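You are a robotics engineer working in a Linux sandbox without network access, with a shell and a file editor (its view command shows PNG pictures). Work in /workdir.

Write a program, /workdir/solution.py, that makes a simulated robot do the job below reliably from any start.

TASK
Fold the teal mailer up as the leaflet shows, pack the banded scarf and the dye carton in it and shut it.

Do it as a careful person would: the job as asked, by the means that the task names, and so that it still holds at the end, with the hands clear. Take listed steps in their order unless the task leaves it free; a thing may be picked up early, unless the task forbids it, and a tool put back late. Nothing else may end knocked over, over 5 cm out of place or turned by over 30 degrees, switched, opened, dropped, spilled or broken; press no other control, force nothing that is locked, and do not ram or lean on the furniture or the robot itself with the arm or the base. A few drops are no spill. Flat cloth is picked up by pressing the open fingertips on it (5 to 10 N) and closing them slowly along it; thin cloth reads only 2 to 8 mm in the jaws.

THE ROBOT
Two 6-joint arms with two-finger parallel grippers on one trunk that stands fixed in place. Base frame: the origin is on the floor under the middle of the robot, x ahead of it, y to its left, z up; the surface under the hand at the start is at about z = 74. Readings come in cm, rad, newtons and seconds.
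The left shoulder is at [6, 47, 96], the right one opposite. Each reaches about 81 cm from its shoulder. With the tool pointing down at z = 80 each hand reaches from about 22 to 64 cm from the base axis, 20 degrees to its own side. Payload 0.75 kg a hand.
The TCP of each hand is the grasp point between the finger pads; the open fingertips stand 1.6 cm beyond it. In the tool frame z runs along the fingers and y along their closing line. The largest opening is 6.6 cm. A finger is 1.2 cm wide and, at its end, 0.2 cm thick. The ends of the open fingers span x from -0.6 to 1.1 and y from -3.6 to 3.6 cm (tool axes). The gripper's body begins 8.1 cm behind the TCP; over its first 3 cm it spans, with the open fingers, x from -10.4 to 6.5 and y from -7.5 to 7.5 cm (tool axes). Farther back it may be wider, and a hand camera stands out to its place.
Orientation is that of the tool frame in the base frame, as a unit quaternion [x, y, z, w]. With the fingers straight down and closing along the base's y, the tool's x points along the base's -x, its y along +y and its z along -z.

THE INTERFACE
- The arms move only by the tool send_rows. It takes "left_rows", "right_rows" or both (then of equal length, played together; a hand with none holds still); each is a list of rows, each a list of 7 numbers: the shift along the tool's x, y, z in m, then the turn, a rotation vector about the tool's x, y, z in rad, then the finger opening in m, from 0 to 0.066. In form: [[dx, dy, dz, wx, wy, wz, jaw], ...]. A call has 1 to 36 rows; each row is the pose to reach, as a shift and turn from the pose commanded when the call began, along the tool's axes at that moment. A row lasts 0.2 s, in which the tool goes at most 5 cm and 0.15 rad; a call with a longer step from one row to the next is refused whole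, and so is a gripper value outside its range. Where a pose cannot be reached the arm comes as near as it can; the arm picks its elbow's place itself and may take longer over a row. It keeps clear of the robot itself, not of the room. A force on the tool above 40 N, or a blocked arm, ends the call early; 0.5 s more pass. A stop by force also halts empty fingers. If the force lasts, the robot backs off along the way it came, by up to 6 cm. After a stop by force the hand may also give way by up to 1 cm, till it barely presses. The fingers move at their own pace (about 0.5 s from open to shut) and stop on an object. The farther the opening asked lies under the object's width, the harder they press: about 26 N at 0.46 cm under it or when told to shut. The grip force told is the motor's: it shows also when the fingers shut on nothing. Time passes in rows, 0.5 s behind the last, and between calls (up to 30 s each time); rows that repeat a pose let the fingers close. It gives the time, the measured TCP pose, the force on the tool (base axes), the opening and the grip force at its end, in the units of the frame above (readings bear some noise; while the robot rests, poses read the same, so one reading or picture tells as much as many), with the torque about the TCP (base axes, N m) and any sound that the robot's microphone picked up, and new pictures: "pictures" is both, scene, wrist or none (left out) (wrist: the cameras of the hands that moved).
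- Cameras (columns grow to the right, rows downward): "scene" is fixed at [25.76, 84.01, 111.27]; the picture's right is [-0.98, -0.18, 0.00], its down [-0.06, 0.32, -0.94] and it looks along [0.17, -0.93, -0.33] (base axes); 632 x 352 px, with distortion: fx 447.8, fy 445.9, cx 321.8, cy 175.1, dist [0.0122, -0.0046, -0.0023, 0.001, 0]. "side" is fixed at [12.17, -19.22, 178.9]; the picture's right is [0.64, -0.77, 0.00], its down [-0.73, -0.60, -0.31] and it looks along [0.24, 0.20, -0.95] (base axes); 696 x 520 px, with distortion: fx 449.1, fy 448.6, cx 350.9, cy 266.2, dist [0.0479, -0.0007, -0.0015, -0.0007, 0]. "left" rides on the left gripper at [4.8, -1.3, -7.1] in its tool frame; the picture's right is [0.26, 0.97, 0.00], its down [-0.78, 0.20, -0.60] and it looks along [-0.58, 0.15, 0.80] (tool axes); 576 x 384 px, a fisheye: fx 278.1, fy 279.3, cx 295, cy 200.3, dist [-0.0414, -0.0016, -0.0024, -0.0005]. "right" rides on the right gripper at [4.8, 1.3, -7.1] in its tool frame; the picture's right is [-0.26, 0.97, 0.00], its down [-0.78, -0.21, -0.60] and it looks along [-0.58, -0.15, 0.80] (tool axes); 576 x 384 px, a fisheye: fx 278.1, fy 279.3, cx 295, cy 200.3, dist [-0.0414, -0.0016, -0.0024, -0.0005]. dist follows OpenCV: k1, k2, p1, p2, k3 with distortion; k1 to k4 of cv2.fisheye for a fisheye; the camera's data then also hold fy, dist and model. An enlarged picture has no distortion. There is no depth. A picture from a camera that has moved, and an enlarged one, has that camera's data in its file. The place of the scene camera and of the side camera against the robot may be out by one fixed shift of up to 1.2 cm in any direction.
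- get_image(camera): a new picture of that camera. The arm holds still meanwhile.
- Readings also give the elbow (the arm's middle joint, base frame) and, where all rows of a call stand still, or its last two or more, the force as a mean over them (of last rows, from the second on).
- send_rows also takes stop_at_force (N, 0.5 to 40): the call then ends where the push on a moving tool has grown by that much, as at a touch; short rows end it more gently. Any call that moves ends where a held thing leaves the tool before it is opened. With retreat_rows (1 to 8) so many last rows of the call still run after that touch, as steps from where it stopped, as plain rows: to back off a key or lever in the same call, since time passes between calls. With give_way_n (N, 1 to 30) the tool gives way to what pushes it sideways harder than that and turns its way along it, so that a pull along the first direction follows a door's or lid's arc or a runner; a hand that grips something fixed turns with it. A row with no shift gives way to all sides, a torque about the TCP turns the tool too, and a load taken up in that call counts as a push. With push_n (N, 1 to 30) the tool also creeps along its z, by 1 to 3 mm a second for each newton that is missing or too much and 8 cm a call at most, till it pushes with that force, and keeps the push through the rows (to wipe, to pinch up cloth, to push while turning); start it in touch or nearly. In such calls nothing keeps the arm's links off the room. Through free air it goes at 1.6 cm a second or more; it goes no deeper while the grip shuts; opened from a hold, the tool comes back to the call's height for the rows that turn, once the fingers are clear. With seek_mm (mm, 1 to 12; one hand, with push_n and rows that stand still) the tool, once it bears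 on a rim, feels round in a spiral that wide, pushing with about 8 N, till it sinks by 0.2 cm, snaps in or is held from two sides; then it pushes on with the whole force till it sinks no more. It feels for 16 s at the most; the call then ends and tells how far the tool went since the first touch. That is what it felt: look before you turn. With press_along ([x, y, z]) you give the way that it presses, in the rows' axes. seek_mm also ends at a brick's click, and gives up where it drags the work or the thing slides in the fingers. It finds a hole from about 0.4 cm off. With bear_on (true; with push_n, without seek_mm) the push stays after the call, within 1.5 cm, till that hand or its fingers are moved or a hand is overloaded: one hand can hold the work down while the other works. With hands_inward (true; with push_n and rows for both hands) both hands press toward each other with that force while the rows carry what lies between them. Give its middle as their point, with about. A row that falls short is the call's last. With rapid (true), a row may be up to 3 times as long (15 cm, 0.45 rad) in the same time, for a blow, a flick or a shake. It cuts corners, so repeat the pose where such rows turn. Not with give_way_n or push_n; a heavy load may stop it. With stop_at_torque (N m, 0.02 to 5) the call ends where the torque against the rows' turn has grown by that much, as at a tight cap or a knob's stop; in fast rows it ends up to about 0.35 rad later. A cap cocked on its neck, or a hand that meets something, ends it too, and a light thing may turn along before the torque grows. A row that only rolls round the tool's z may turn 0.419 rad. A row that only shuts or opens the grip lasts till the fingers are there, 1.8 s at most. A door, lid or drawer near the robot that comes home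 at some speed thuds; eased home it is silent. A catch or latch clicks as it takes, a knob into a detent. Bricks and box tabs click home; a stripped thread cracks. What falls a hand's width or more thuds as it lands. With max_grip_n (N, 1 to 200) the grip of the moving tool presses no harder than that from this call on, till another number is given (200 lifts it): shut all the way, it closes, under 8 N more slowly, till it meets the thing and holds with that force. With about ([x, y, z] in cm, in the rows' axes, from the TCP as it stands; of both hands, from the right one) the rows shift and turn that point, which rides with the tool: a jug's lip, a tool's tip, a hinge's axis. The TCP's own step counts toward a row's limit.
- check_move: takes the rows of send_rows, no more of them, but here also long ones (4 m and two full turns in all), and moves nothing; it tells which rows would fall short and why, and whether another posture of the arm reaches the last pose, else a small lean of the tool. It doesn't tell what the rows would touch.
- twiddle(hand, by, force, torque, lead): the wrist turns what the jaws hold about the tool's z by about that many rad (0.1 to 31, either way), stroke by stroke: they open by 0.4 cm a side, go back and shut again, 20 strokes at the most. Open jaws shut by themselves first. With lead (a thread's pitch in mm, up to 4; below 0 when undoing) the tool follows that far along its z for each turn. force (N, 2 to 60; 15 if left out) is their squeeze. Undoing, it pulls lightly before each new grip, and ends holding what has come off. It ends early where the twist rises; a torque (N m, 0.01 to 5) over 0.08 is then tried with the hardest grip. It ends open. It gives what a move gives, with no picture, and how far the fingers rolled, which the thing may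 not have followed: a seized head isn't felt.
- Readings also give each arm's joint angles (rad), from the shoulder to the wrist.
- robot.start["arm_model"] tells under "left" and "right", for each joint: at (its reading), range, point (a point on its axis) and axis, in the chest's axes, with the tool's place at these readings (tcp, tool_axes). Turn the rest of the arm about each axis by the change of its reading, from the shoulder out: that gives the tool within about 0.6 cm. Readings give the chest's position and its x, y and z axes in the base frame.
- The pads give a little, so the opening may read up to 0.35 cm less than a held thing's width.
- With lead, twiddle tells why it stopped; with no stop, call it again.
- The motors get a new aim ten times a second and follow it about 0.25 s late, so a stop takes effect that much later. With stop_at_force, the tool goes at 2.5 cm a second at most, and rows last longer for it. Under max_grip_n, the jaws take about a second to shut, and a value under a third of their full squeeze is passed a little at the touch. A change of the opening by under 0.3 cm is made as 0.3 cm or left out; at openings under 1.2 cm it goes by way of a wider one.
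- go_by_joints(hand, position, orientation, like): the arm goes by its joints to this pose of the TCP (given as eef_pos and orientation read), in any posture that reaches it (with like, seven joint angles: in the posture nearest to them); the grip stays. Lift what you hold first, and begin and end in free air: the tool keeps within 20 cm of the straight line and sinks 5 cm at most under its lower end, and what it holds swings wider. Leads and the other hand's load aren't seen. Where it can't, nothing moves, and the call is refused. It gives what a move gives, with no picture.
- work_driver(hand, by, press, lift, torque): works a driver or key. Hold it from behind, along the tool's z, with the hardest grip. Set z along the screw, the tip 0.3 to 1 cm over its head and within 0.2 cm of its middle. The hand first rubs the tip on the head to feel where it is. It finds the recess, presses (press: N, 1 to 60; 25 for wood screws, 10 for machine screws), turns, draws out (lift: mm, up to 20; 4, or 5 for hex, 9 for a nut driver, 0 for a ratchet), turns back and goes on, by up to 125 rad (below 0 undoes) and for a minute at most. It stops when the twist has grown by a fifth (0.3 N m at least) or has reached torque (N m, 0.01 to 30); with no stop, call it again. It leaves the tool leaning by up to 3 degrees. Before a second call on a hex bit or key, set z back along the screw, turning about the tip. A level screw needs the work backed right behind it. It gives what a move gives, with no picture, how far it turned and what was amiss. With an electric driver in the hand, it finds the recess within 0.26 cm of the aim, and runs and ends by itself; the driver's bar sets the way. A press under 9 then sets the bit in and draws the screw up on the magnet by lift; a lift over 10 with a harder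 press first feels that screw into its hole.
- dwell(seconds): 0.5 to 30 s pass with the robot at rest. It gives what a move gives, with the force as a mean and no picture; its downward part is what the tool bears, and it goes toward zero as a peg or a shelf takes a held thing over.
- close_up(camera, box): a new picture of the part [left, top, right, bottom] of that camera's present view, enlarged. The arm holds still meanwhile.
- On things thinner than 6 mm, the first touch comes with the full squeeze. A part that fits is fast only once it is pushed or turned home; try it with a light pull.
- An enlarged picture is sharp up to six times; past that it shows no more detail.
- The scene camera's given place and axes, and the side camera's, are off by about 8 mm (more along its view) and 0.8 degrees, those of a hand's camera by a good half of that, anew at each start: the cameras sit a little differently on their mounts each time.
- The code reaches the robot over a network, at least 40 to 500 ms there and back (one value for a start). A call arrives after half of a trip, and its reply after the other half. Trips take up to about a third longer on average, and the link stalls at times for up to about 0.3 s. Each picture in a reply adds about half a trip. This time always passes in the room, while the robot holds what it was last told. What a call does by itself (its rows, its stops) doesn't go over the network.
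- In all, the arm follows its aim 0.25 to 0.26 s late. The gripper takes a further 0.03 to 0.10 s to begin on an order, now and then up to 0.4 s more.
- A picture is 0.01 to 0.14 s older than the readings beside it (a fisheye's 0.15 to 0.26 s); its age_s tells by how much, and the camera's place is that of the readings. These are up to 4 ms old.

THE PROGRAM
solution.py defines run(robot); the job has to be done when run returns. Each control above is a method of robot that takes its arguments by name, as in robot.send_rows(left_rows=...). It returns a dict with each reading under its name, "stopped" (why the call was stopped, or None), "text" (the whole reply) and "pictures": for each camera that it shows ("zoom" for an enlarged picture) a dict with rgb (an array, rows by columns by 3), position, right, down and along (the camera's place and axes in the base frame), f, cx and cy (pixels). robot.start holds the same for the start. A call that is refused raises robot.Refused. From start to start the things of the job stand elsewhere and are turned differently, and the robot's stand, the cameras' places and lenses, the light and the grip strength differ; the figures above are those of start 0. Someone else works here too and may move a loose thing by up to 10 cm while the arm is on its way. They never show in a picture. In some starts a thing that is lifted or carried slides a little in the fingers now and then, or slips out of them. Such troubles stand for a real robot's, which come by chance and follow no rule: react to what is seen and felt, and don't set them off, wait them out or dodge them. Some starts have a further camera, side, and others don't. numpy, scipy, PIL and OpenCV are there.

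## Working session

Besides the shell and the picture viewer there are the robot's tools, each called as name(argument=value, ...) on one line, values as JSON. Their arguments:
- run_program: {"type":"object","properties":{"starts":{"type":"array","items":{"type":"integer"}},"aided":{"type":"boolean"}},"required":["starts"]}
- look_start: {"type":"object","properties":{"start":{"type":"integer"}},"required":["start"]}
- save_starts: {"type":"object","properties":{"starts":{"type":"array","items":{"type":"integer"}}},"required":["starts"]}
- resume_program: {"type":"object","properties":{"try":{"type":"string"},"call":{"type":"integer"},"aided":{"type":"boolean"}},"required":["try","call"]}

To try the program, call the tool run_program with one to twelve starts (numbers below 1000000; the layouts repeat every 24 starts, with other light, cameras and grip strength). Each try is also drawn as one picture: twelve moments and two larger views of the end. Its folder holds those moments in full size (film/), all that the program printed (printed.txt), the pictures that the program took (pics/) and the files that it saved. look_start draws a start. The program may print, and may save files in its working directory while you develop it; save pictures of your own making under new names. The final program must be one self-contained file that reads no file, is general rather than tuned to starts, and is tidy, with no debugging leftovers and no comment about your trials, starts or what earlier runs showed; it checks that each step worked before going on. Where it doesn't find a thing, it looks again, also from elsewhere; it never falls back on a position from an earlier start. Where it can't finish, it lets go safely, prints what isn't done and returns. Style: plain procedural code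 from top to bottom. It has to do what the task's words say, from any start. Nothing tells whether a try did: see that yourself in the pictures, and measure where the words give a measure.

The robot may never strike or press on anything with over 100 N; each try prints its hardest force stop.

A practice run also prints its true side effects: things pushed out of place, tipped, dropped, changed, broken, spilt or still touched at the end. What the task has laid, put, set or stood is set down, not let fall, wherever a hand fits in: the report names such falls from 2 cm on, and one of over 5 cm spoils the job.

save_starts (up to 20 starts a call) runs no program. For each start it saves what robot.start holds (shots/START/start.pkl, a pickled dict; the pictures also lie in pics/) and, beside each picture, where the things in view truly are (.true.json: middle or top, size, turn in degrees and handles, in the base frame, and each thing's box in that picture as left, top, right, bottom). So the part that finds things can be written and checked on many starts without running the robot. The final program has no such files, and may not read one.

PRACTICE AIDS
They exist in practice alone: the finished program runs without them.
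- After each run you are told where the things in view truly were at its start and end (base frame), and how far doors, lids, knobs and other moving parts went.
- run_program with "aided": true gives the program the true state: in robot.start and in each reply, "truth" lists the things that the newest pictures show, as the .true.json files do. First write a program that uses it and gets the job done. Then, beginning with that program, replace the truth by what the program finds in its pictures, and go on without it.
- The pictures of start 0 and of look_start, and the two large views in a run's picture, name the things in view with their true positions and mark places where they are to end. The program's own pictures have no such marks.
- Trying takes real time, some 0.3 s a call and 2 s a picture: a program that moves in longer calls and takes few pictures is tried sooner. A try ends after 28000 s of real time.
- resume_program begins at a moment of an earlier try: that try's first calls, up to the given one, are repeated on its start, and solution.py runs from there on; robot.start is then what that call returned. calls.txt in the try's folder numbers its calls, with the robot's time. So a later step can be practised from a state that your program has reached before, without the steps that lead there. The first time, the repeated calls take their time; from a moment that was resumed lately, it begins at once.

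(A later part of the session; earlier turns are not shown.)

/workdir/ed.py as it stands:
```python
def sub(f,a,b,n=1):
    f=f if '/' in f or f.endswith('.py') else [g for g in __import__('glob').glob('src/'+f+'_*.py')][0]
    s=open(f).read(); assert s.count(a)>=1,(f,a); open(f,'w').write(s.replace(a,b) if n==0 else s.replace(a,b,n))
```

```bash
cd /workdir; cat src/a_head.py src/b_arm.py src/w_run.py
```

```text
"""Folds a roll-end tuck-top mailer, packs a scarf and a dye carton in it and shuts it. Lengths are in cm."""
import re
from collections import namedtuple
from contextlib import suppress
from types import SimpleNamespace

import cv2
import numpy as np
from scipy.ndimage import map_coordinates
from scipy.optimize import least_squares, lsq_linear, minimize
from scipy.spatial.transform import Rotation

HANDS = ("left", "right")
SIDE = {"left": -1, "right": 1}
OTHER = {"left": "right", "right": "left"}
TABLE = 74.0
UP = np.array([0.0, 0.0, 1.0])
OPEN = 6.6
SETTING = 10.0      # seconds for which a fold is held, so that the crease sets
UPRIGHT = 87.0      # degrees from which a wall counts as upright

# What the program knows: the arms, the mailer's pose (x, y, yaw) and crease angles, and the free room on the table.
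W = SimpleNamespace(robot=None, reply=None, arm={}, pose=None, angle={}, busy=[], clicks=0, room=None, source=None)


# ---------------------------------------------------------------- geometry

def unit(v):
    v = np.asarray(v, float)
    return v / np.linalg.norm(v)


def turn(v):
    """Rotation matrix of a rotation vector."""
    a = np.sqrt(v[0] * v[0] + v[1] * v[1] + v[2] * v[2])
    if a < 1e-12:
        return np.eye(3)
    k = np.array([[0, -v[2], v[1]], [v[2], 0, -v[0]], [-v[1], v[0], 0]]) / a
    return np.eye(3) + np.sin(a) * k + (1 - np.cos(a)) * k @ k


def turn_of(matrix):
    return Rotation.from_matrix(matrix).as_rotvec()


def about(axis, degrees):
    return turn(unit(axis) * np.radians(degrees))


def project(cam, points):
    d = (np.asarray(points) - cam["position"]) @ cam["R"]
    x, y, z = d[..., 0], d[..., 1], d[..., 2]
    k = cam.get("dist", np.zeros(5))
    if cam.get("model") == "fisheye":
        r = np.hypot(x, y) + 1e-9
        t = np.arctan2(r, z)
        t2 = np.minimum(t, 1.6) ** 2
        s = t * (1 + t2 * (k[0] + t2 * (k[1] + t2 * (k[2] + t2 * k[3])))) / r
        u, v = x * s, y * s
    else:
        z = np.maximum(z, 1e-3)
        x, y = x / z, y / z
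        r2 = np.minimum(x * x + y * y, 2)
        s = 1 + r2 * (k[0] + r2 * (k[1] + r2 * k[4]))
        u = x * s + 2 * k[2] * x * y + k[3] * (r2 + 2 * x * x)
        v = y * s + k[2] * (r2 + 2 * y * y) + 2 * k[3] * x * y
    return np.stack([cam["cx"] + cam["f"] * u, cam["cy"] + cam.get("fy", cam["f"]) * v], -1)


def camera_of(picture):
    u, _, vt = np.linalg.svd(np.array([picture["right"], picture["down"], picture["along"]], float).T)
    return dict(picture, R=u @ vt, position=np.array(picture["position"], float))


def nudged(cam, d):
    return dict(cam, position=cam["position"] + d[:3], R=turn(d[3:]) @ cam["R"])


def sample(image, uv):
    return map_coordinates(image, [uv[..., 1], uv[..., 0]], order=1, mode="nearest")


# ---------------------------------------------------------------- the arms

JOINTS = [0, 1, 3, 4, 5, 6]
STIFFNESS = np.array([120.0, 115.0, 170.0, 30.0, 60.0, 8.0])
LIMITS = np.radians([[-170, -100, 16, -150, 12, -171], [170, 67, 172, 150, 122, 130]])
LEAD = np.array([[-3, -45, -12, -1, -4, -4], [3, -5, 3, 5, 4, 4]]) / 1000

Pose = namedtuple("Pose", "p rot jaw force finger", defaults=(np.zeros(3), 0))


class Stuck(Exception):
    """The job cannot go on."""


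class Blocked(Exception):
    """A move was cut short."""


def make_arm(start, hand):
    model = start["arm_model"][hand]
    chest = np.array(start["chest position"], float).round(1)
    axes = np.array(model["axis"])[JOINTS]
    pose = np.array(start[hand + "_eef_pos"]), Rotation.from_quat(start[hand + "_orientation"]).as_matrix()
    return SimpleNamespace(
        q0=np.array(model["at"])[JOINTS], point=np.array(model["point"])[JOINTS] + chest,
        axis=axes / np.linalg.norm(axes, axis=1)[:, None],
        tcp=np.array(model["tcp"]) + chest, tool=Rotation.from_matrix(np.array(model["tool_axes"]).T).as_matrix(),
        q=np.array(start[hand + "_joint angles"])[JOINTS], offset=np.zeros(6), lead=LEAD.copy(), way=np.full(6, 0.5),
        force=np.zeros(3), lost=True, jaw=OPEN, mount=(None, None, -1), goal=pose, command=pose)


def forward(arm, q):
    """TCP position, tool axes, Jacobian and joint places at the joint angles q."""
    rot, shift, axes, points = np.eye(3), np.zeros(3), [], []
    for i in range(6):
        axes.append(rot @ arm.axis[i])
        points.append(rot @ arm.point[i] + shift)
        step = turn(arm.axis[i] * (q[i] - arm.q0[i]))
        shift = shift + rot @ (arm.point[i] - step @ arm.point[i])
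        rot = rot @ step
    p, axes, points = rot @ arm.tcp + shift, np.array(axes), np.array(points)
    return p, rot @ arm.tool, np.vstack([np.cross(axes, p - points).T, axes.T]), points


def fingertip(jaw, finger):
    """A fingertip in the tool frame. Finger 0 is the middle of both."""
    return np.array([0.38, finger * (jaw / 2 + 0.1), 1.6])


def inverse(arm, p, rot, q, tip=np.zeros(3)):
    """Joint angles that put the tip in its place; at a joint's limit the tool's turn gives way. Also both misses."""
    q, weight = np.clip(q, *LIMITS), np.array([3.0, 3.0, 1.0])[:, None] * rot.T
    for k in range(80):
        p1, r1, jac, _ = forward(arm, q)
        miss = np.r_[p - p1 + (rot - r1) @ tip, weight @ turn_of(rot @ r1.T)]
        jac = np.vstack([jac[:3] + np.cross(jac[3:].T, r1 @ tip).T, weight @ jac[3:]])
        damping = 0.1 + 0.15 * max(0, k - 10)
        d = np.linalg.solve(jac.T @ jac + damping ** 2 * np.eye(6), jac.T @ miss)
        if (q + d < LIMITS[0]).any() or (q + d > LIMITS[1]).any():
            d = lsq_linear(np.vstack([jac, damping * np.eye(6)]), np.r_[miss, np.zeros(6)], tuple(LIMITS - q), "bvls").x
        if np.abs(d).max() < 5e-5:
            break
        q = q + d * min(1, 0.25 / np.abs(d).max())
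    return q, np.linalg.norm(miss[:3]), np.degrees(np.linalg.norm(turn_of(rot @ r1.T)))


def tool_pose(hand):
    arm = W.arm[hand]
    return forward(arm, arm.q + arm.offset)[:2]


def take_readings(reply):
    W.reply = reply
    W.clicks += sum(line.count("click") for line in reply["text"].split("\n") if line.startswith("heard"))
    for hand, arm in W.arm.items():
        arm.q = np.array(reply[hand + "_joint angles"])[JOINTS]


def densify(arm, path, speed, spin):
    """Poses one row apart, from the arm's last goal through the path. The working fingertip goes straight."""
    rows, last = [], Pose(*arm.goal, arm.jaw, arm.force)
    for pose in path:
        start, end = (k.p + k.rot @ fingertip(k.jaw, pose.finger) for k in (last, pose))
        w, extra = turn_of(pose.rot @ last.rot.T), pose.force - last.force
        n = int(np.ceil(max(1, np.linalg.norm([pose.p - last.p, end - start, extra / 4], axis=1).max() / speed,
                            np.linalg.norm(w) / spin)))
        for t in np.arange(1, n + 1) / n:
            rot, jaw = turn(w * t) @ last.rot, last.jaw + (pose.jaw - last.jaw) * t
            rows.append(Pose(start + (end - start) * t - rot @ fingertip(jaw, pose.finger), rot, jaw,
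                             last.force + extra * t, pose.finger))
        last = pose
    return rows


def joint_loads(jac):
    """How hard the arm's weight bears on each joint, against a middling reach."""
    return np.array([1, (25 + abs(jac[2, 1])) / 75, (15 + abs(jac[2, 2])) / 45, 1, 1, 1])


def motor_aim(arm, q, way, force):
    """The pose to command so that the soft joints, which trail by sag and friction, stand at q and exert the force."""
    jac = forward(arm, q)[2]
    lead = (arm.lead[0] * (1 - way) + arm.lead[1] * way) * joint_loads(jac)
    return forward(arm, q - arm.offset + lead + jac[:3].T @ force / 100 / STIFFNESS)[:2]


def motor_rows(arm, rows):
    """For each pose: what to command, the jaw, and the goal, force, joints and joint ways that this stands for."""
    last, way, out = inverse(arm, *arm.goal, arm.q + arm.offset)[0], arm.way, []
    for p, rot, jaw, force, finger in rows:
        q, miss, twist = inverse(arm, p, rot, last, fingertip(jaw, finger))
        if miss > 0.3 or twist > 45:
            raise Stuck("a pose is out of the arm's reach")
        last, way = q, np.clip(way + (q - last) / 0.004, 0, 1)
        out.append((motor_aim(arm, q, way, force), jaw, forward(arm, q)[:2], force, q, way))
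    return out


def next_call(plans, first, count):
    """The rows of one call, from step first of the plans on, and the step that each row belongs to."""
    call, steps = {hand + "_rows": [] for hand in plans}, []
    origin = {hand: W.arm[hand].command for hand in plans}
    for k in range(first, count):
        moves = {}
        for hand, rows in plans.items():
            (p0, r0), step = W.arm[hand].command, rows[min(k, len(rows) - 1)]
            moves[hand] = p0, r0, step[0][0] - p0, turn_of(step[0][1] @ r0.T), step
        parts = int(max(max(np.linalg.norm(d) / 4.9, np.linalg.norm(w) / 0.147) for _, _, d, w, _ in moves.values())) + 1
        if len(steps) + parts > 36:
            break
        steps += [k] * parts
        for hand, (p0, r0, d, w, step) in moves.items():
            arm, (p, rot) = W.arm[hand], origin[hand]
            arm.command, arm.jaw, arm.goal, arm.force, _, arm.way = step
            call[hand + "_rows"] += [[*(rot.T @ (p0 + d * t - p) / 100).tolist(), *turn_of(rot.T @ turn(w * t) @ r0).tolist(),
                                      float(np.clip(arm.jaw / 100, 0, 0.066))] for t in np.arange(1, parts + 1) / parts]
    return call, steps


def play(paths, speed=3.0, spin=0.11, hold=0, free=False, carrying=False, **options):
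    """Moves the hands along paths of true poses. In free air the miss at the end refines the motor model."""
    plans = {hand: motor_rows(W.arm[hand], densify(W.arm[hand], path, speed, spin)) for hand, path in paths.items()}
    count, first, W.busy = max(len(rows) for rows in plans.values()) + hold, 0, list(paths)
    while first < count:
        call, steps = next_call(plans, first, count)
        take_readings(W.robot.send_rows(**call, **options))
        first, stop = steps[-1] + 1, W.reply["stopped"]
        if not stop:
            continue
        for arm in W.arm.values():
            arm.command, arm.lost = motor_aim(arm, arm.q + arm.offset, np.full(6, 0.5), np.zeros(3)), True
        if carrying and "right hand" in stop or "left the tool" not in stop:
            for hand, arm in W.arm.items():
                arm.goal, arm.force, arm.way = tool_pose(hand), np.zeros(3), np.full(6, 0.5)
            raise Blocked(stop)
        first = steps[min(int(re.search(r"row (\d+)", stop)[1]), len(steps)) - 1]
        for hand, arm in W.arm.items():
            plans.setdefault(hand, motor_rows(arm, [Pose(*arm.goal, arm.jaw, arm.force)]))
    for hand in paths if free else ():
        arm, rows = W.arm[hand], plans[hand]
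        q = rows[-1][4]
        if np.linalg.norm(tool_pose(hand)[0] - arm.goal[0]) > 1.5:
            arm.lost = True
        if not arm.lost:
            miss = np.clip(q - arm.q - arm.offset, -0.015, 0.015) / joint_loads(forward(arm, q)[2])
            moved = np.abs(q - rows[max(0, len(rows) - 4)][4]) > 0.004
            arm.lead = np.clip(arm.lead + 0.4 * miss * moved * [arm.way == 0, arm.way == 1], LEAD - 0.02, LEAD + 0.02)


def anchor(hand):
    """After a stop the robot's aim is only roughly known. This sets it outright; the hand must be in free air."""
    arm = W.arm[hand]
    take_readings(W.robot.go_by_joints(hand=hand, position=arm.command[0].tolist(), like=W.reply[hand + "_joint angles"],
                                       orientation=Rotation.from_matrix(arm.command[1]).as_quat().tolist()))
    arm.lost = False


def posture(arm, pose):
    """Joint angles for a pose, with the elbow up and the wrist bent downward, and the misses of place and turn."""
    found = []
    for twist, roll in ((0, 0), (0, -2), (1.2, -2), (-1.2, 1), (1.2, 1), (-1.2, -1)):
        found.append(inverse(arm, pose.p, pose.rot, [arm.q[0], 0.2, 1.6, twist, 1.0, roll], fingertip(pose.jaw, pose.finger)))
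        if found[-1][1] < 0.05 and found[-1][2] < 0.5:
            break
    return found[np.argmin([30 * miss + twist + 2 * k for k, (_, miss, twist) in enumerate(found)])]


def flight(hand, *poses):
    """A path through the poses on which the fingertips go straight and the wrist's joints turn evenly."""
    arm, path = W.arm[hand], []
    p0, jaw0 = arm.goal[0], arm.jaw
    q = q0 = inverse(arm, *arm.goal, arm.q + arm.offset)[0]
    for pose in poses:
        q1, miss, twist = posture(arm, pose)
        if miss > 0.3 or twist > 45:
            raise Stuck("a pose is out of the arm's reach")
        p1, r1 = forward(arm, q1)[:2]
        steps = int(np.abs(q1 - q0)[3:].max() / 0.3) + 1
        for t in np.arange(1, steps) / steps:
            q = np.r_[q[:3], (q0 + (q1 - q0) * t)[3:]]
            for _ in range(8):
                p, rot, jac, _ = forward(arm, q)
                q[:3] += np.linalg.solve(jac[:3, :3].T @ jac[:3, :3] + 30 * np.eye(3), jac[:3, :3].T @ (p0 + (p1 - p0) * t - p))
            path.append(Pose(*forward(arm, q)[:2], jaw0 + (pose.jaw - jaw0) * t))
        path.append(Pose(p1, r1, pose.jaw))
        p0, q0, q, jaw0 = p1, q1, q1, pose.jaw
    return path


def fly(**poses):
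    """Moves hands through free air, each through its list of poses."""
    for hand in poses:
        if W.arm[hand].lost and tool_pose(hand)[0][2] > TABLE + 9:
            anchor(hand)
    play({hand: flight(hand, *stops) for hand, stops in poses.items()}, speed=4.0, spin=0.13, free=True)


# ---------------------------------------------------------------- the job

def back_off():
    """Frees both hands after a move that was cut short: first the one that moved, then the one that holds the mailer."""
    def attempt(hand, pose, **options):
        with suppress(Blocked, Stuck):
            go(hand, pose, **options)
    hands = sorted(HANDS, key=lambda hand: hand not in W.busy)
    if W.source and W.reply["right_grip_width"] > W.arm["right"].jaw + 4:
        with suppress(Blocked, Stuck):
            put_back()
    for hand in hands:
        jaw = max(W.arm[hand].jaw, min(W.reply[hand + "_grip_width"] + 3, OPEN))
        attempt(hand, present(hand, jaw), hold=2)
        for shift in (-4 * W.arm[hand].goal[1][:, 2], 7 * UP):
            attempt(hand, shifted(present(hand, jaw), shift), speed=1.5, max_grip_n=200)


def fold(action, args, least, changed, yaw=-90, reach=24, clicks=0):
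    """Does one step of the folding, again if need be, until each crease in least stands near its angle or beyond it."""
    for tries in range(5):
        lacking = [f"the {name} panel does not stay folded" for name in least if W.angle[name] < least[name] - 2 * tries]
        lacking += ["the side wall's tabs do not click home"] * (W.clicks < clicks)
        if not lacking:
            return
        if tries == 4:
            raise Stuck(lacking[0])
        try:
            if reach:
                stage(yaw, reach)
            action(*args)
        except Blocked:
            back_off()
        look(*HANDS, changed=changed)


def lift_wall(wall):
    if W.angle[f"left {wall} ear"] < 9:
        loosen_ear(wall)
    raise_wall(wall)


def get_ready(robot):
    W.robot, W.reply, W.angle = robot, robot.start, dict.fromkeys(PANELS, 0.0)
    for hand in HANDS:
        W.arm[hand] = make_arm(robot.start, hand)
        fit_mount(hand)
    find_blank()
    calibrate(VIEWS[:4])
    map_table(survey(-28, -12))
    stage(-90, 24, (1.0, 1.2, 0.06))
    calibrate(VIEWS)


def raise_walls():
    for wall in ("back", "front"):
        fold(lift_wall, [wall], {wall: 30}, [wall, f"left {wall} ear"])
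    fold(crease_front_wall, [], {"front": 72}, ["front"])
    fold(crease_back_wall, [], {"back": 87}, ["back"])


def fold_ears():
    for hand in HANDS:
        for wall in ("back", "front"):
            fold(fold_ear, [hand, wall], {f"{hand} {wall} ear": 72}, [f"{hand} {wall} ear"])
    fold(straighten_walls, [], {"back": 86, "front": 85}, ["back", "front"])


def fold_sides():
    for hand, yaw, reach in (("right", -90, 24), ("left", -80, 10)):
        flap, clicks = side_flap(hand), W.clicks + 2
        fold(lift_side, [hand], {flap[0]: 20}, flap, yaw, reach)
        fold(latch_side, [hand, clicks], {flap[0]: 80, flap[2]: 80}, flap, yaw, min(reach, 12.5), clicks)


def pack_goods():
    pack(SCARF, 2 * HALF)
    pack(CARTON, 2 * HALF + SCARF.height)


def shut_box():
    for hand in ("right", "left"):
        fold(fold_wing, [hand], {hand + " wing": 86}, [hand + " wing"], -88, 10)
    fold(fold_tuck, [], {"tuck": 44}, ["tuck"], -88, 10)
    fold(shut_lid, [], {"lid": 70}, ["lid", "tuck"], -88, 10)
    fold(press_lid, [], {"lid": 89}, ["lid", "tuck"], reach=None)


def run(robot):
    to_do = [(raise_walls, "raising the front and back walls"), (fold_ears, "folding the ears in"),
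             (fold_sides, "rolling the side walls in"), (pack_goods, "packing the scarf and the carton"),
             (shut_box, "shutting the lid")]
    try:
        get_ready(robot)
        while to_do:
            to_do[0][0]()
            to_do.pop(0)
        print("The mailer is folded, packed and shut.")
    except (Stuck, Blocked, robot.Refused, ValueError) as trouble:
        with suppress(robot.Refused):
            back_off()
        print(f"Stopped: {trouble}. Not done: {', '.join(name for _, name in to_do)}.")
```

```bash
cd /workdir; ls runs/092_start116; grep -n -i "stop\|force" runs/092_start116/calls.txt | head; tail -5 runs/092_start116/calls.txt; cat runs/092_start116/printed.txt | head -20
PYTHONPATH=. python3 -c "
from ed import sub
sub('g','for tries in range(10):','for tries in range(12):')
"
cat src/[a-w]_*.py > solution.py; python3 -m py_compile solution.py; diff solution.py final_v11.py; cp solution.py final_v12.py; rm -rf src_v12; cp -r src src_v12
```

```text
calls.txt
film
film.png
log.pkl
log.txt
looks.pkl
pics
prepare.state
printed.txt
right.state
solution.py
296 784.7 s send_rows
297 786.2 s send_rows
298 788.2 s send_rows
299 794.3 s send_rows
300 795.1 s send_rows
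DONE 795.1
1102c1102
< def squeeze_side(hand, clicks, rolled_in):
---
> def squeeze_side(hand, clicks):
1112,1119c1112,1114
<     if rolled_in:
<         fly(**{hand: [spot(hand, (x, ROLL_AT, z), across(0), 3.2) for x, z in ((-18, 12), (-9, 10), (-9, 8))]})
<         go(hand, spot(hand, (-9, ROLL_AT, 2.1), across(0), 3.2), speed=1, free=True)
<     else:
<         go(hand, astride((90, 88, 45), 3.0, 3.2), astride((90, 88, 55), 2.0, 4.6), speed=0.5)
<     for tries, (low, grip) in enumerate(((1.6, 12), (1.3, 15), (1.6, 9), (1.1, 12), (1.4, 17))):
<         if tries or not rolled_in:
<             go(hand, at(low + 0.2, 2.6), at(low, 2.0), at(low + 0.2, 1.4), at(low + 0.5, 0.5), speed=0.2, hold=2)
---
>     go(hand, astride((90, 88, 45), 3.0, 3.2), astride((90, 88, 55), 2.0, 4.6), speed=0.5)
>     for low, grip in ((1.6, 12), (1.3, 15), (1.6, 9), (1.1, 12), (1.4, 17)):
>         go(hand, at(low + 0.2, 2.6), at(low, 2.0), at(low + 0.2, 1.4), at(low + 0.5, 0.5), speed=0.2, hold=2)
1151,1155c1146,1150
<     outer, top, inner = (W.angle[name] for name in side_flap(hand))
<     rolled_in = outer + top + inner > 215
<     if not rolled_in:
<         (roll_side if top + inner < 60 else push_up_side)(hand)
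<     squeeze_side(hand, clicks, rolled_in)
---
>     if W.angle[hand + " top"] + W.angle[hand + " inner"] < 60:
>         roll_side(hand)
>     else:
>         push_up_side(hand)
>     squeeze_side(hand, clicks)
1375c1370
<     for tries in range(12):
---
>     for tries in range(10):
```

run_program(starts=[117,118,119,120,121,122,123,125,126,127,129,140])

```text
start 117: the program ran to its end; ended at 1465 s after 483 calls; force stops 0; side effects: none; picture: runs/093_start117/film.png
truly, at the start (base frame, cm): teal mailer middle [29.4, 6.1, 74.1], turned -63.0 degrees; banded scarf middle [40.9, -29.1, 75.8], turned 39.0 degrees; teal mailer inside top [29.7, 6.3, 74.3], turned -63.0 degrees; dye carton middle [46.6, -37.3, 75.8], turned 30.0 degrees; goods board middle [43.8, -33.2, 74.4], turned 35.0 degrees; teal mailer back wall middle [37.2, 10.1, 74.1], turned to -0.0 degrees (shut 90.0, open 0.0); teal mailer right back ear middle [42.3, -0.3, 74.1], turned to 0.0 degrees (shut 90.0, open 0.0); teal mailer right outer wall middle [35.0, -5.0, 74.1], turned to -0.0 degrees (shut 90.0, open 0.0); teal mailer right wall top middle [36.5, -8.2, 74.1], turned to 0.0 degrees (shut 90.0, open 0.0); teal mailer front wall middle [21.5, 2.2, 74.1], turned to 0.0 degrees (shut 90.0, open 0.0); teal mailer lid middle [44.9, 14.0, 74.1], turned to -0.0 degrees (shut 90.0, open 0.0); teal mailer right lid wing middle [49.7, 4.6, 74.1], turned to 0.0 degrees (shut 90.0, open 0.0); teal mailer right front ear middle [26.8, -8.0, 74.1], turned to -0.0 degrees (shut 90.0, open 0.0); teal mailer right inner wall middle [38.1, -11.2, 74.1], turned to 0.0 degrees (shut 90.0, open 0.0); teal mailer left back ear middle [31.9, 20.3, 74.1], turned to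 0.0 degrees (shut 90.0, open 0.0); teal mailer left outer wall middle [23.7, 17.3, 74.1], turned to -0.0 degrees (shut 90.0, open 0.0)
truly, at the end (base frame, cm): teal mailer middle [35.6, 6.4, 74.1], turned -86.0 degrees; banded scarf middle [35.1, 6.2, 75.2], turned -87.0 degrees; teal mailer inside top [36.0, 6.5, 74.3], turned -86.0 degrees; dye carton middle [34.8, 5.9, 77.1], turned -86.0 degrees; teal mailer left wall top middle [35.0, 15.4, 80.4], turned to 93.3 degrees (shut 90.0, open 0.0); teal mailer right wall top middle [36.1, -2.5, 80.4], turned to 93.3 degrees (shut 90.0, open 0.0); teal mailer left outer wall middle [34.9, 15.8, 77.3], turned to 89.6 degrees (shut 90.0, open 0.0); teal mailer left lid wing middle [35.1, 14.7, 77.9], turned to 89.1 degrees (shut 90.0, open 0.0); teal mailer left inner wall middle [35.0, 15.1, 77.3], turned to 86.1 degrees (shut 90.0, open 0.0); teal mailer left front ear middle [31.8, 15.2, 77.2], turned to 89.9 degrees (shut 90.0, open 0.0); teal mailer left back ear middle [38.0, 15.6, 77.1], turned to 89.9 degrees (shut 90.0, open 0.0); teal mailer right outer wall middle [36.2, -2.9, 77.3], turned to 89.6 degrees (shut 90.0, open 0.0); teal mailer right lid wing middle [36.2, -1.7, 77.9], turned to 90.7 degrees (shut 90.0, open 0.0); teal mailer right front ear middle [33.0, -2.7, 77.2], turned to 90.0 degrees (shut 90.0, open 0.0); teal mailer right inner wall middle [36.1, -2.2, 77.3], turned to 86.1 degrees (shut 90.0, open 0.0); teal mailer right back ear middle [39.2, -2.3, 77.1], turned to 90.1 degrees (shut 90.0, open 0.0)
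truly, parts that move: teal mailer back wall turns from 90 (shut) to 0 (open) degrees: -0 at the start, -0.1 to 140.1 on the way, 91.1 at the end; teal mailer right back ear turns from 90 (shut) to 0 (open) degrees: 0 at the start, -47.8 to 167.3 on the way, 90.1 at the end; teal mailer right outer wall turns from 90 (shut) to 0 (open) degrees: -0 at the start, -0.1 to 90.4 on the way, 89.6 at the end; teal mailer right wall top turns from 90 (shut) to 0 (open) degrees: 0 at the start, -1 to 99.2 on the way, 93.3 at the end; teal mailer front wall turns from 90 (shut) to 0 (open) degrees: 0 at the start, 0 to 145 on the way, 89.2 at the end; teal mailer lid turns from 90 (shut) to 0 (open) degrees: -0 at the start, -9.2 to 91.3 on the way, 91.2 at the end; teal mailer right lid wing turns from 90 (shut) to 0 (open) degrees: 0 at the start, 0 to 151.7 on the way, 90.7 at the end; teal mailer right front ear turns from 90 (shut) to 0 (open) degrees: -0 at the start, -19.1 to 165.9 on the way, 90 at the end
The mailer is folded, packed and shut.

start 118: the program ran to its end; ended at 1577 s after 540 calls; force stops 2, the hardest at 40 N; side effects: none; picture: runs/093_start118/film.png
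truly, at the start (base frame, cm): teal mailer middle [37.0, 20.3, 74.1], turned -53.0 degrees; banded scarf middle [45.4, -20.6, 75.8], turned -4.0 degrees; teal mailer inside top [37.3, 20.5, 74.3], turned -53.0 degrees; dye carton middle [43.9, -30.5, 75.8], turned -13.0 degrees; teal mailer front wall middle [30.0, 14.9, 74.1], turned to 0.0 degrees (shut 90.0, open 0.0); teal mailer back wall middle [44.0, 25.6, 74.1], turned to -0.0 degrees (shut 90.0, open 0.0); teal mailer right outer wall middle [44.6, 10.3, 74.1], turned to -0.0 degrees (shut 90.0, open 0.0); teal mailer left outer wall middle [29.4, 30.2, 74.1], turned to -0.0 degrees (shut 90.0, open 0.0); teal mailer right front ear middle [37.1, 5.9, 74.1], turned to -0.0 degrees (shut 90.0, open 0.0); teal mailer right back ear middle [50.8, 16.4, 74.1], turned to 0.0 degrees (shut 90.0, open 0.0); teal mailer left front ear middle [23.1, 24.1, 74.1], turned to -0.0 degrees (shut 90.0, open 0.0); teal mailer left back ear middle [36.9, 34.7, 74.1], turned to 0.0 degrees (shut 90.0, open 0.0); teal mailer right wall top middle [46.7, 7.6, 74.1], turned to 0.0 degrees (shut 90.0, open 0.0); teal mailer left wall top middle [27.3, 33.0, 74.1], turned to 0.0 degrees (shut 90.0, open 0.0); teal mailer lid middle [50.8, 30.9, 74.1], turned to -0.0 degrees (shut 90.0, open 0.0); teal mailer right inner wall middle [48.8, 4.8, 74.1], turned to 0.0 degrees (shut 90.0, open 0.0)
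truly, at the end (base frame, cm): teal mailer middle [36.3, 6.0, 74.1], turned -87.0 degrees; banded scarf middle [36.0, 5.9, 75.2], turned -88.0 degrees; dye carton middle [35.9, 5.3, 77.1], turned -88.0 degrees; teal mailer right wall top middle [36.7, -3.0, 80.4], turned to 93.6 degrees (shut 90.0, open 0.0); teal mailer left wall top middle [35.8, 15.0, 80.4], turned to 93.3 degrees (shut 90.0, open 0.0); teal mailer right outer wall middle [36.7, -3.4, 77.3], turned to 89.6 degrees (shut 90.0, open 0.0); teal mailer right lid wing middle [36.8, -2.2, 77.9], turned to 90.4 degrees (shut 90.0, open 0.0); teal mailer left outer wall middle [35.8, 15.3, 77.3], turned to 89.6 degrees (shut 90.0, open 0.0); teal mailer left lid wing middle [36.0, 14.2, 77.9], turned to 89.2 degrees (shut 90.0, open 0.0); teal mailer right inner wall middle [36.7, -2.7, 77.3], turned to 85.8 degrees (shut 90.0, open 0.0); teal mailer left inner wall middle [35.9, 14.6, 77.3], turned to 86.1 degrees (shut 90.0, open 0.0); teal mailer left front ear middle [32.7, 14.8, 77.2], turned to 89.6 degrees (shut 90.0, open 0.0); teal mailer right back ear middle [39.8, -2.9, 77.1], turned to 90.1 degrees (shut 90.0, open 0.0); teal mailer left back ear middle [38.9, 15.1, 77.1], turned to 89.5 degrees (shut 90.0, open 0.0); teal mailer lid middle [36.3, 6.0, 80.2], turned to 91.3 degrees (shut 90.0, open 0.0); teal mailer front wall middle [30.6, 5.7, 77.3], turned to 89.3 degrees (shut 90.0, open 0.0)
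truly, parts that move: teal mailer front wall turns from 90 (shut) to 0 (open) degrees: 0 at the start, -0.1 to 146.1 on the way, 89.3 at the end; teal mailer back wall turns from 90 (shut) to 0 (open) degrees: -0 at the start, -0 to 99.5 on the way, 91.1 at the end; teal mailer right outer wall turns from 90 (shut) to 0 (open) degrees: -0 at the start, -0.1 to 90.7 on the way, 89.6 at the end; teal mailer left outer wall turns from 90 (shut) to 0 (open) degrees: -0 at the start, -0.2 to 90.4 on the way, 89.6 at the end; teal mailer right front ear turns from 90 (shut) to 0 (open) degrees: -0 at the start, -22.1 to 161.7 on the way, 90 at the end; teal mailer right back ear turns from 90 (shut) to 0 (open) degrees: 0 at the start, -43.1 to 172 on the way, 90.1 at the end; teal mailer left front ear turns from 90 (shut) to 0 (open) degrees: -0 at the start, -22.4 to 167.9 on the way, 89.6 at the end; teal mailer left back ear turns from 90 (shut) to 0 (open) degrees: 0 at the start, -43.1 to 164 on the way, 89.5 at the end
The mailer is folded, packed and shut.

start 119: the program ran to its end; ended at 1421 s after 497 calls; force stops 0; side effects: none; picture: runs/093_start119/film.png
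truly, at the start (base frame, cm): teal mailer middle [37.4, 9.9, 74.1], turned -23.0 degrees; banded scarf middle [33.1, -24.2, 75.8], turned 83.0 degrees; teal mailer inside top [37.6, 10.2, 74.3], turned -23.0 degrees; dye carton middle [42.9, -26.2, 75.8], turned 74.0 degrees; teal mailer left outer wall middle [25.9, 14.7, 74.1], turned to -0.0 degrees (shut 90.0, open 0.0); teal mailer front wall middle [34.0, 1.8, 74.1], turned to 0.0 degrees (shut 90.0, open 0.0); teal mailer back wall middle [40.8, 18.0, 74.1], turned to -0.0 degrees (shut 90.0, open 0.0); teal mailer left front ear middle [23.5, 6.3, 74.1], turned to -0.0 degrees (shut 90.0, open 0.0); teal mailer left back ear middle [30.1, 22.3, 74.1], turned to 0.0 degrees (shut 90.0, open 0.0); teal mailer left wall top middle [22.6, 16.0, 74.1], turned to -0.0 degrees (shut 90.0, open 0.0); goods board middle [38.0, -25.2, 74.4], turned 79.0 degrees; teal mailer left inner wall middle [19.5, 17.3, 74.1], turned to -0.0 degrees (shut 90.0, open 0.0); teal mailer right outer wall middle [48.9, 5.1, 74.1], turned to -0.0 degrees (shut 90.0, open 0.0); teal mailer right front ear middle [44.7, -2.6, 74.1], turned to -0.0 degrees (shut 90.0, open 0.0); teal mailer right back ear middle [51.3, 13.4, 74.1], turned to 0.0 degrees (shut 90.0, open 0.0); teal mailer lid middle [44.1, 26.0, 74.1], turned to -0.0 degrees (shut 90.0, open 0.0)
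truly, at the end (base frame, cm): teal mailer middle [36.1, 5.8, 74.1], turned -87.0 degrees; banded scarf middle [35.7, 5.8, 75.2], turned 92.0 degrees; teal mailer inside top [36.5, 5.8, 74.3], turned -87.0 degrees; dye carton middle [35.5, 5.6, 77.1], turned -86.0 degrees; teal mailer left wall top middle [35.7, 14.8, 80.4], turned to 93.7 degrees (shut 90.0, open 0.0); teal mailer right wall top middle [36.5, -3.3, 80.4], turned to 94.0 degrees (shut 90.0, open 0.0); teal mailer left outer wall middle [35.6, 15.1, 77.3], turned to 89.6 degrees (shut 90.0, open 0.0); teal mailer left lid wing middle [35.8, 14.0, 77.9], turned to 89.0 degrees (shut 90.0, open 0.0); teal mailer right outer wall middle [36.5, -3.6, 77.3], turned to 89.6 degrees (shut 90.0, open 0.0); teal mailer right lid wing middle [36.5, -2.5, 77.9], turned to 89.4 degrees (shut 90.0, open 0.0); teal mailer left front ear middle [32.5, 14.6, 77.2], turned to 89.5 degrees (shut 90.0, open 0.0); teal mailer left inner wall middle [35.7, 14.4, 77.3], turned to 85.6 degrees (shut 90.0, open 0.0); teal mailer right inner wall middle [36.4, -2.9, 77.3], turned to 85.3 degrees (shut 90.0, open 0.0); teal mailer right front ear middle [33.3, -3.4, 77.2], turned to 90.0 degrees (shut 90.0, open 0.0); teal mailer left back ear middle [38.7, 14.9, 77.1], turned to 89.5 degrees (shut 90.0, open 0.0); teal mailer lid middle [36.1, 5.8, 80.2], turned to 91.2 degrees (shut 90.0, open 0.0)
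truly, parts that move: teal mailer left outer wall turns from 90 (shut) to 0 (open) degrees: -0 at the start, -0 to 90.5 on the way, 89.6 at the end; teal mailer front wall turns from 90 (shut) to 0 (open) degrees: 0 at the start, 0 to 143.5 on the way, 89.2 at the end; teal mailer back wall turns from 90 (shut) to 0 (open) degrees: -0 at the start, -0 to 96.5 on the way, 91.2 at the end; teal mailer left front ear turns from 90 (shut) to 0 (open) degrees: -0 at the start, -16.3 to 163 on the way, 89.5 at the end; teal mailer left back ear turns from 90 (shut) to 0 (open) degrees: 0 at the start, -31.4 to 168 on the way, 89.5 at the end; teal mailer left wall top turns from 90 (shut) to 0 (open) degrees: -0 at the start, -0.7 to 99.1 on the way, 93.7 at the end; teal mailer left inner wall turns from 90 (shut) to 0 (open) degrees: -0 at the start, -0 to 110.9 on the way, 85.6 at the end; teal mailer right outer wall turns from 90 (shut) to 0 (open) degrees: -0 at the start, -0.1 to 91 on the way, 89.6 at the end
The mailer is folded, packed and shut.

start 120: the program ran to its end; ended at 1501 s after 496 calls; force stops 0; side effects: none; picture: runs/093_start120/film.png
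truly, at the start (base frame, cm): teal mailer middle [26.8, 10.2, 74.1], turned -98.0 degrees; banded scarf middle [43.2, -38.2, 75.8], turned 147.0 degrees; teal mailer inside top [27.2, 10.2, 74.3], turned -98.0 degrees; dye carton middle [49.1, -30.1, 75.8], turned 138.0 degrees; goods board middle [46.1, -34.2, 74.4], turned 143.0 degrees; teal mailer back wall middle [35.5, 9.0, 74.1], turned to -0.0 degrees (shut 90.0, open 0.0); teal mailer right outer wall middle [24.9, -2.1, 74.1], turned to -0.0 degrees (shut 90.0, open 0.0); teal mailer right back ear middle [33.7, -2.4, 74.1], turned to 0.0 degrees (shut 90.0, open 0.0); teal mailer front wall middle [18.1, 11.5, 74.1], turned to 0.0 degrees (shut 90.0, open 0.0); teal mailer right lid wing middle [42.5, -2.7, 74.1], turned to 0.0 degrees (shut 90.0, open 0.0); teal mailer right wall top middle [24.4, -5.6, 74.1], turned to 0.0 degrees (shut 90.0, open 0.0); teal mailer right front ear middle [16.5, 0.1, 74.1], turned to -0.0 degrees (shut 90.0, open 0.0); teal mailer lid middle [44.0, 7.7, 74.1], turned to -0.0 degrees (shut 90.0, open 0.0); teal mailer left outer wall middle [28.6, 22.6, 74.1], turned to -0.0 degrees (shut 90.0, open 0.0); teal mailer left back ear middle [37.0, 20.3, 74.1], turned to 0.0 degrees (shut 90.0, open 0.0); teal mailer right inner wall middle [23.9, -9.0, 74.1], turned to 0.0 degrees (shut 90.0, open 0.0)
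truly, at the end (base frame, cm): teal mailer middle [37.1, 5.6, 74.1], turned -89.0 degrees; banded scarf middle [36.7, 5.3, 75.2], turned 90.0 degrees; teal mailer inside top [37.5, 5.6, 74.3], turned -89.0 degrees; dye carton middle [36.5, 5.0, 77.1], turned 89.0 degrees; teal mailer left wall top middle [37.0, 14.7, 80.4], turned to 93.8 degrees (shut 90.0, open 0.0); teal mailer right wall top middle [37.2, -3.4, 80.4], turned to 94.0 degrees (shut 90.0, open 0.0); teal mailer left outer wall middle [37.0, 15.0, 77.3], turned to 89.6 degrees (shut 90.0, open 0.0); teal mailer left lid wing middle [37.1, 13.9, 77.9], turned to 89.0 degrees (shut 90.0, open 0.0); teal mailer left inner wall middle [37.0, 14.3, 77.3], turned to 85.5 degrees (shut 90.0, open 0.0); teal mailer left front ear middle [33.8, 14.6, 77.2], turned to 89.5 degrees (shut 90.0, open 0.0); teal mailer right outer wall middle [37.2, -3.7, 77.3], turned to 89.6 degrees (shut 90.0, open 0.0); teal mailer right lid wing middle [37.3, -2.6, 77.9], turned to 89.1 degrees (shut 90.0, open 0.0); teal mailer left back ear middle [40.1, 14.7, 77.1], turned to 89.5 degrees (shut 90.0, open 0.0); teal mailer right inner wall middle [37.2, -3.0, 77.3], turned to 85.3 degrees (shut 90.0, open 0.0); teal mailer right front ear middle [34.1, -3.4, 77.2], turned to 89.6 degrees (shut 90.0, open 0.0); teal mailer right back ear middle [40.3, -3.3, 77.1], turned to 89.5 degrees (shut 90.0, open 0.0)
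truly, parts that move: teal mailer back wall turns from 90 (shut) to 0 (open) degrees: -0 at the start, -0 to 146.9 on the way, 91 at the end; teal mailer right outer wall turns from 90 (shut) to 0 (open) degrees: -0 at the start, -0.1 to 90.5 on the way, 89.6 at the end; teal mailer right back ear turns from 90 (shut) to 0 (open) degrees: 0 at the start, -52.4 to 165.9 on the way, 89.5 at the end; teal mailer front wall turns from 90 (shut) to 0 (open) degrees: 0 at the start, 0 to 144 on the way, 89.3 at the end; teal mailer right lid wing turns from 90 (shut) to 0 (open) degrees: 0 at the start, 0 to 149.2 on the way, 89.1 at the end; teal mailer right wall top turns from 90 (shut) to 0 (open) degrees: 0 at the start, -0.8 to 98.8 on the way, 94 at the end; teal mailer right front ear turns from 90 (shut) to 0 (open) degrees: -0 at the start, -16.4 to 165.5 on the way, 89.6 at the end; teal mailer lid turns from 90 (shut) to 0 (open) degrees: -0 at the start, -8.4 to 91.4 on the way, 91.4 at the end
The mailer is folded, packed and shut.

start 121: the program ran to its end; ended at 1486 s after 540 calls; force stops 0; side effects: none; picture: runs/093_start121/film.png
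truly, at the start (base frame, cm): teal mailer middle [31.9, 18.0, 74.1], turned -95.0 degrees; banded scarf middle [44.2, -24.2, 75.8], turned 74.0 degrees; teal mailer inside top [32.3, 18.0, 74.3], turned -95.0 degrees; dye carton middle [53.6, -27.6, 75.8], turned 65.0 degrees; teal mailer right inner wall middle [30.3, -1.3, 74.1], turned to 0.0 degrees (shut 90.0, open 0.0); teal mailer right outer wall middle [30.9, 5.6, 74.1], turned to -0.0 degrees (shut 90.0, open 0.0); teal mailer back wall middle [40.7, 17.3, 74.1], turned to -0.0 degrees (shut 90.0, open 0.0); teal mailer right back ear middle [39.6, 5.9, 74.1], turned to 0.0 degrees (shut 90.0, open 0.0); teal mailer right wall top middle [30.6, 2.1, 74.1], turned to 0.0 degrees (shut 90.0, open 0.0); teal mailer front wall middle [23.2, 18.7, 74.1], turned to 0.0 degrees (shut 90.0, open 0.0); teal mailer right front ear middle [22.3, 7.3, 74.1], turned to -0.0 degrees (shut 90.0, open 0.0); teal mailer lid middle [49.3, 16.6, 74.1], turned to -0.0 degrees (shut 90.0, open 0.0); teal mailer right lid wing middle [48.5, 6.1, 74.1], turned to 0.0 degrees (shut 90.0, open 0.0); goods board middle [48.9, -25.9, 74.4], turned 70.0 degrees; teal mailer left outer wall middle [32.9, 30.5, 74.1], turned to -0.0 degrees (shut 90.0, open 0.0); teal mailer left back ear middle [41.5, 28.8, 74.1], turned to 0.0 degrees (shut 90.0, open 0.0)
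truly, at the end (base frame, cm): teal mailer middle [36.3, 5.9, 74.1], turned -86.0 degrees; banded scarf middle [35.9, 5.9, 75.2], turned 92.0 degrees; dye carton middle [35.7, 5.4, 77.1], turned 93.0 degrees; teal mailer left wall top middle [35.8, 14.9, 80.4], turned to 93.1 degrees (shut 90.0, open 0.0); teal mailer right wall top middle [36.9, -3.1, 80.4], turned to 93.5 degrees (shut 90.0, open 0.0); teal mailer left outer wall middle [35.8, 15.2, 77.3], turned to 89.6 degrees (shut 90.0, open 0.0); teal mailer left lid wing middle [36.0, 14.1, 77.9], turned to 89.1 degrees (shut 90.0, open 0.0); teal mailer right outer wall middle [36.9, -3.5, 77.3], turned to 89.6 degrees (shut 90.0, open 0.0); teal mailer right lid wing middle [37.0, -2.2, 77.9], turned to 91.7 degrees (shut 90.0, open 0.0); teal mailer left inner wall middle [35.8, 14.5, 77.3], turned to 86.2 degrees (shut 90.0, open 0.0); teal mailer left front ear middle [32.6, 14.7, 77.2], turned to 89.7 degrees (shut 90.0, open 0.0); teal mailer right inner wall middle [36.9, -2.7, 77.3], turned to 85.9 degrees (shut 90.0, open 0.0); teal mailer left back ear middle [38.9, 15.0, 77.1], turned to 89.9 degrees (shut 90.0, open 0.0); teal mailer right back ear middle [40.0, -2.9, 77.1], turned to 90.0 degrees (shut 90.0, open 0.0); teal mailer lid middle [36.4, 5.9, 80.2], turned to 91.5 degrees (shut 90.0, open 0.0); teal mailer tuck flap middle [31.0, 5.5, 77.2], turned to 88.1 degrees (shut 90.0, open 0.0)
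truly, parts that move: teal mailer right inner wall turns from 90 (shut) to 0 (open) degrees: 0 at the start, 0 to 109.3 on the way, 85.9 at the end; teal mailer right outer wall turns from 90 (shut) to 0 (open) degrees: -0 at the start, -0.1 to 90.4 on the way, 89.6 at the end; teal mailer back wall turns from 90 (shut) to 0 (open) degrees: -0 at the start, -0 to 137.9 on the way, 90.9 at the end; teal mailer right back ear turns from 90 (shut) to 0 (open) degrees: 0 at the start, -48.7 to 167.8 on the way, 90 at the end; teal mailer right wall top turns from 90 (shut) to 0 (open) degrees: 0 at the start, -0.7 to 99.3 on the way, 93.5 at the end; teal mailer front wall turns from 90 (shut) to 0 (open) degrees: 0 at the start, 0 to 144.4 on the way, 89.4 at the end; teal mailer right front ear turns from 90 (shut) to 0 (open) degrees: -0 at the start, -17.6 to 164.6 on the way, 90 at the end; teal mailer lid turns from 90 (shut) to 0 (open) degrees: -0 at the start, -8.5 to 91.5 on the way, 91.5 at the end
The mailer is folded, packed and shut.

start 122: the program ran to its end; ended at 1261 s after 453 calls; force stops 0; side effects: none; picture: runs/093_start122/film.png
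truly, at the start (base frame, cm): teal mailer middle [32.7, 5.9, 74.1], turned -85.0 degrees; banded scarf middle [54.1, -32.5, 75.8], turned -104.0 degrees; teal mailer inside top [33.1, 5.9, 74.3], turned -85.0 degrees; dye carton middle [44.6, -29.4, 75.8], turned -113.0 degrees; teal mailer back wall middle [41.5, 6.6, 74.1], turned to -0.0 degrees (shut 90.0, open 0.0); teal mailer left outer wall middle [31.6, 18.3, 74.1], turned to -0.0 degrees (shut 90.0, open 0.0); teal mailer front wall middle [24.0, 5.1, 74.1], turned to 0.0 degrees (shut 90.0, open 0.0); teal mailer left back ear middle [40.3, 18.1, 74.1], turned to 0.0 degrees (shut 90.0, open 0.0); teal mailer left wall top middle [31.3, 21.8, 74.1], turned to 0.0 degrees (shut 90.0, open 0.0); teal mailer left front ear middle [23.0, 16.5, 74.1], turned to -0.0 degrees (shut 90.0, open 0.0); teal mailer right outer wall middle [33.8, -6.6, 74.1], turned to -0.0 degrees (shut 90.0, open 0.0); teal mailer right back ear middle [42.4, -4.8, 74.1], turned to 0.0 degrees (shut 90.0, open 0.0); teal mailer lid middle [50.1, 7.4, 74.1], turned to -0.0 degrees (shut 90.0, open 0.0); teal mailer left inner wall middle [31.0, 25.2, 74.1], turned to 0.0 degrees (shut 90.0, open 0.0); teal mailer left lid wing middle [49.2, 17.9, 74.1], turned to 0.0 degrees (shut 90.0, open 0.0); teal mailer right front ear middle [25.1, -6.4, 74.1], turned to -0.0 degrees (shut 90.0, open 0.0)
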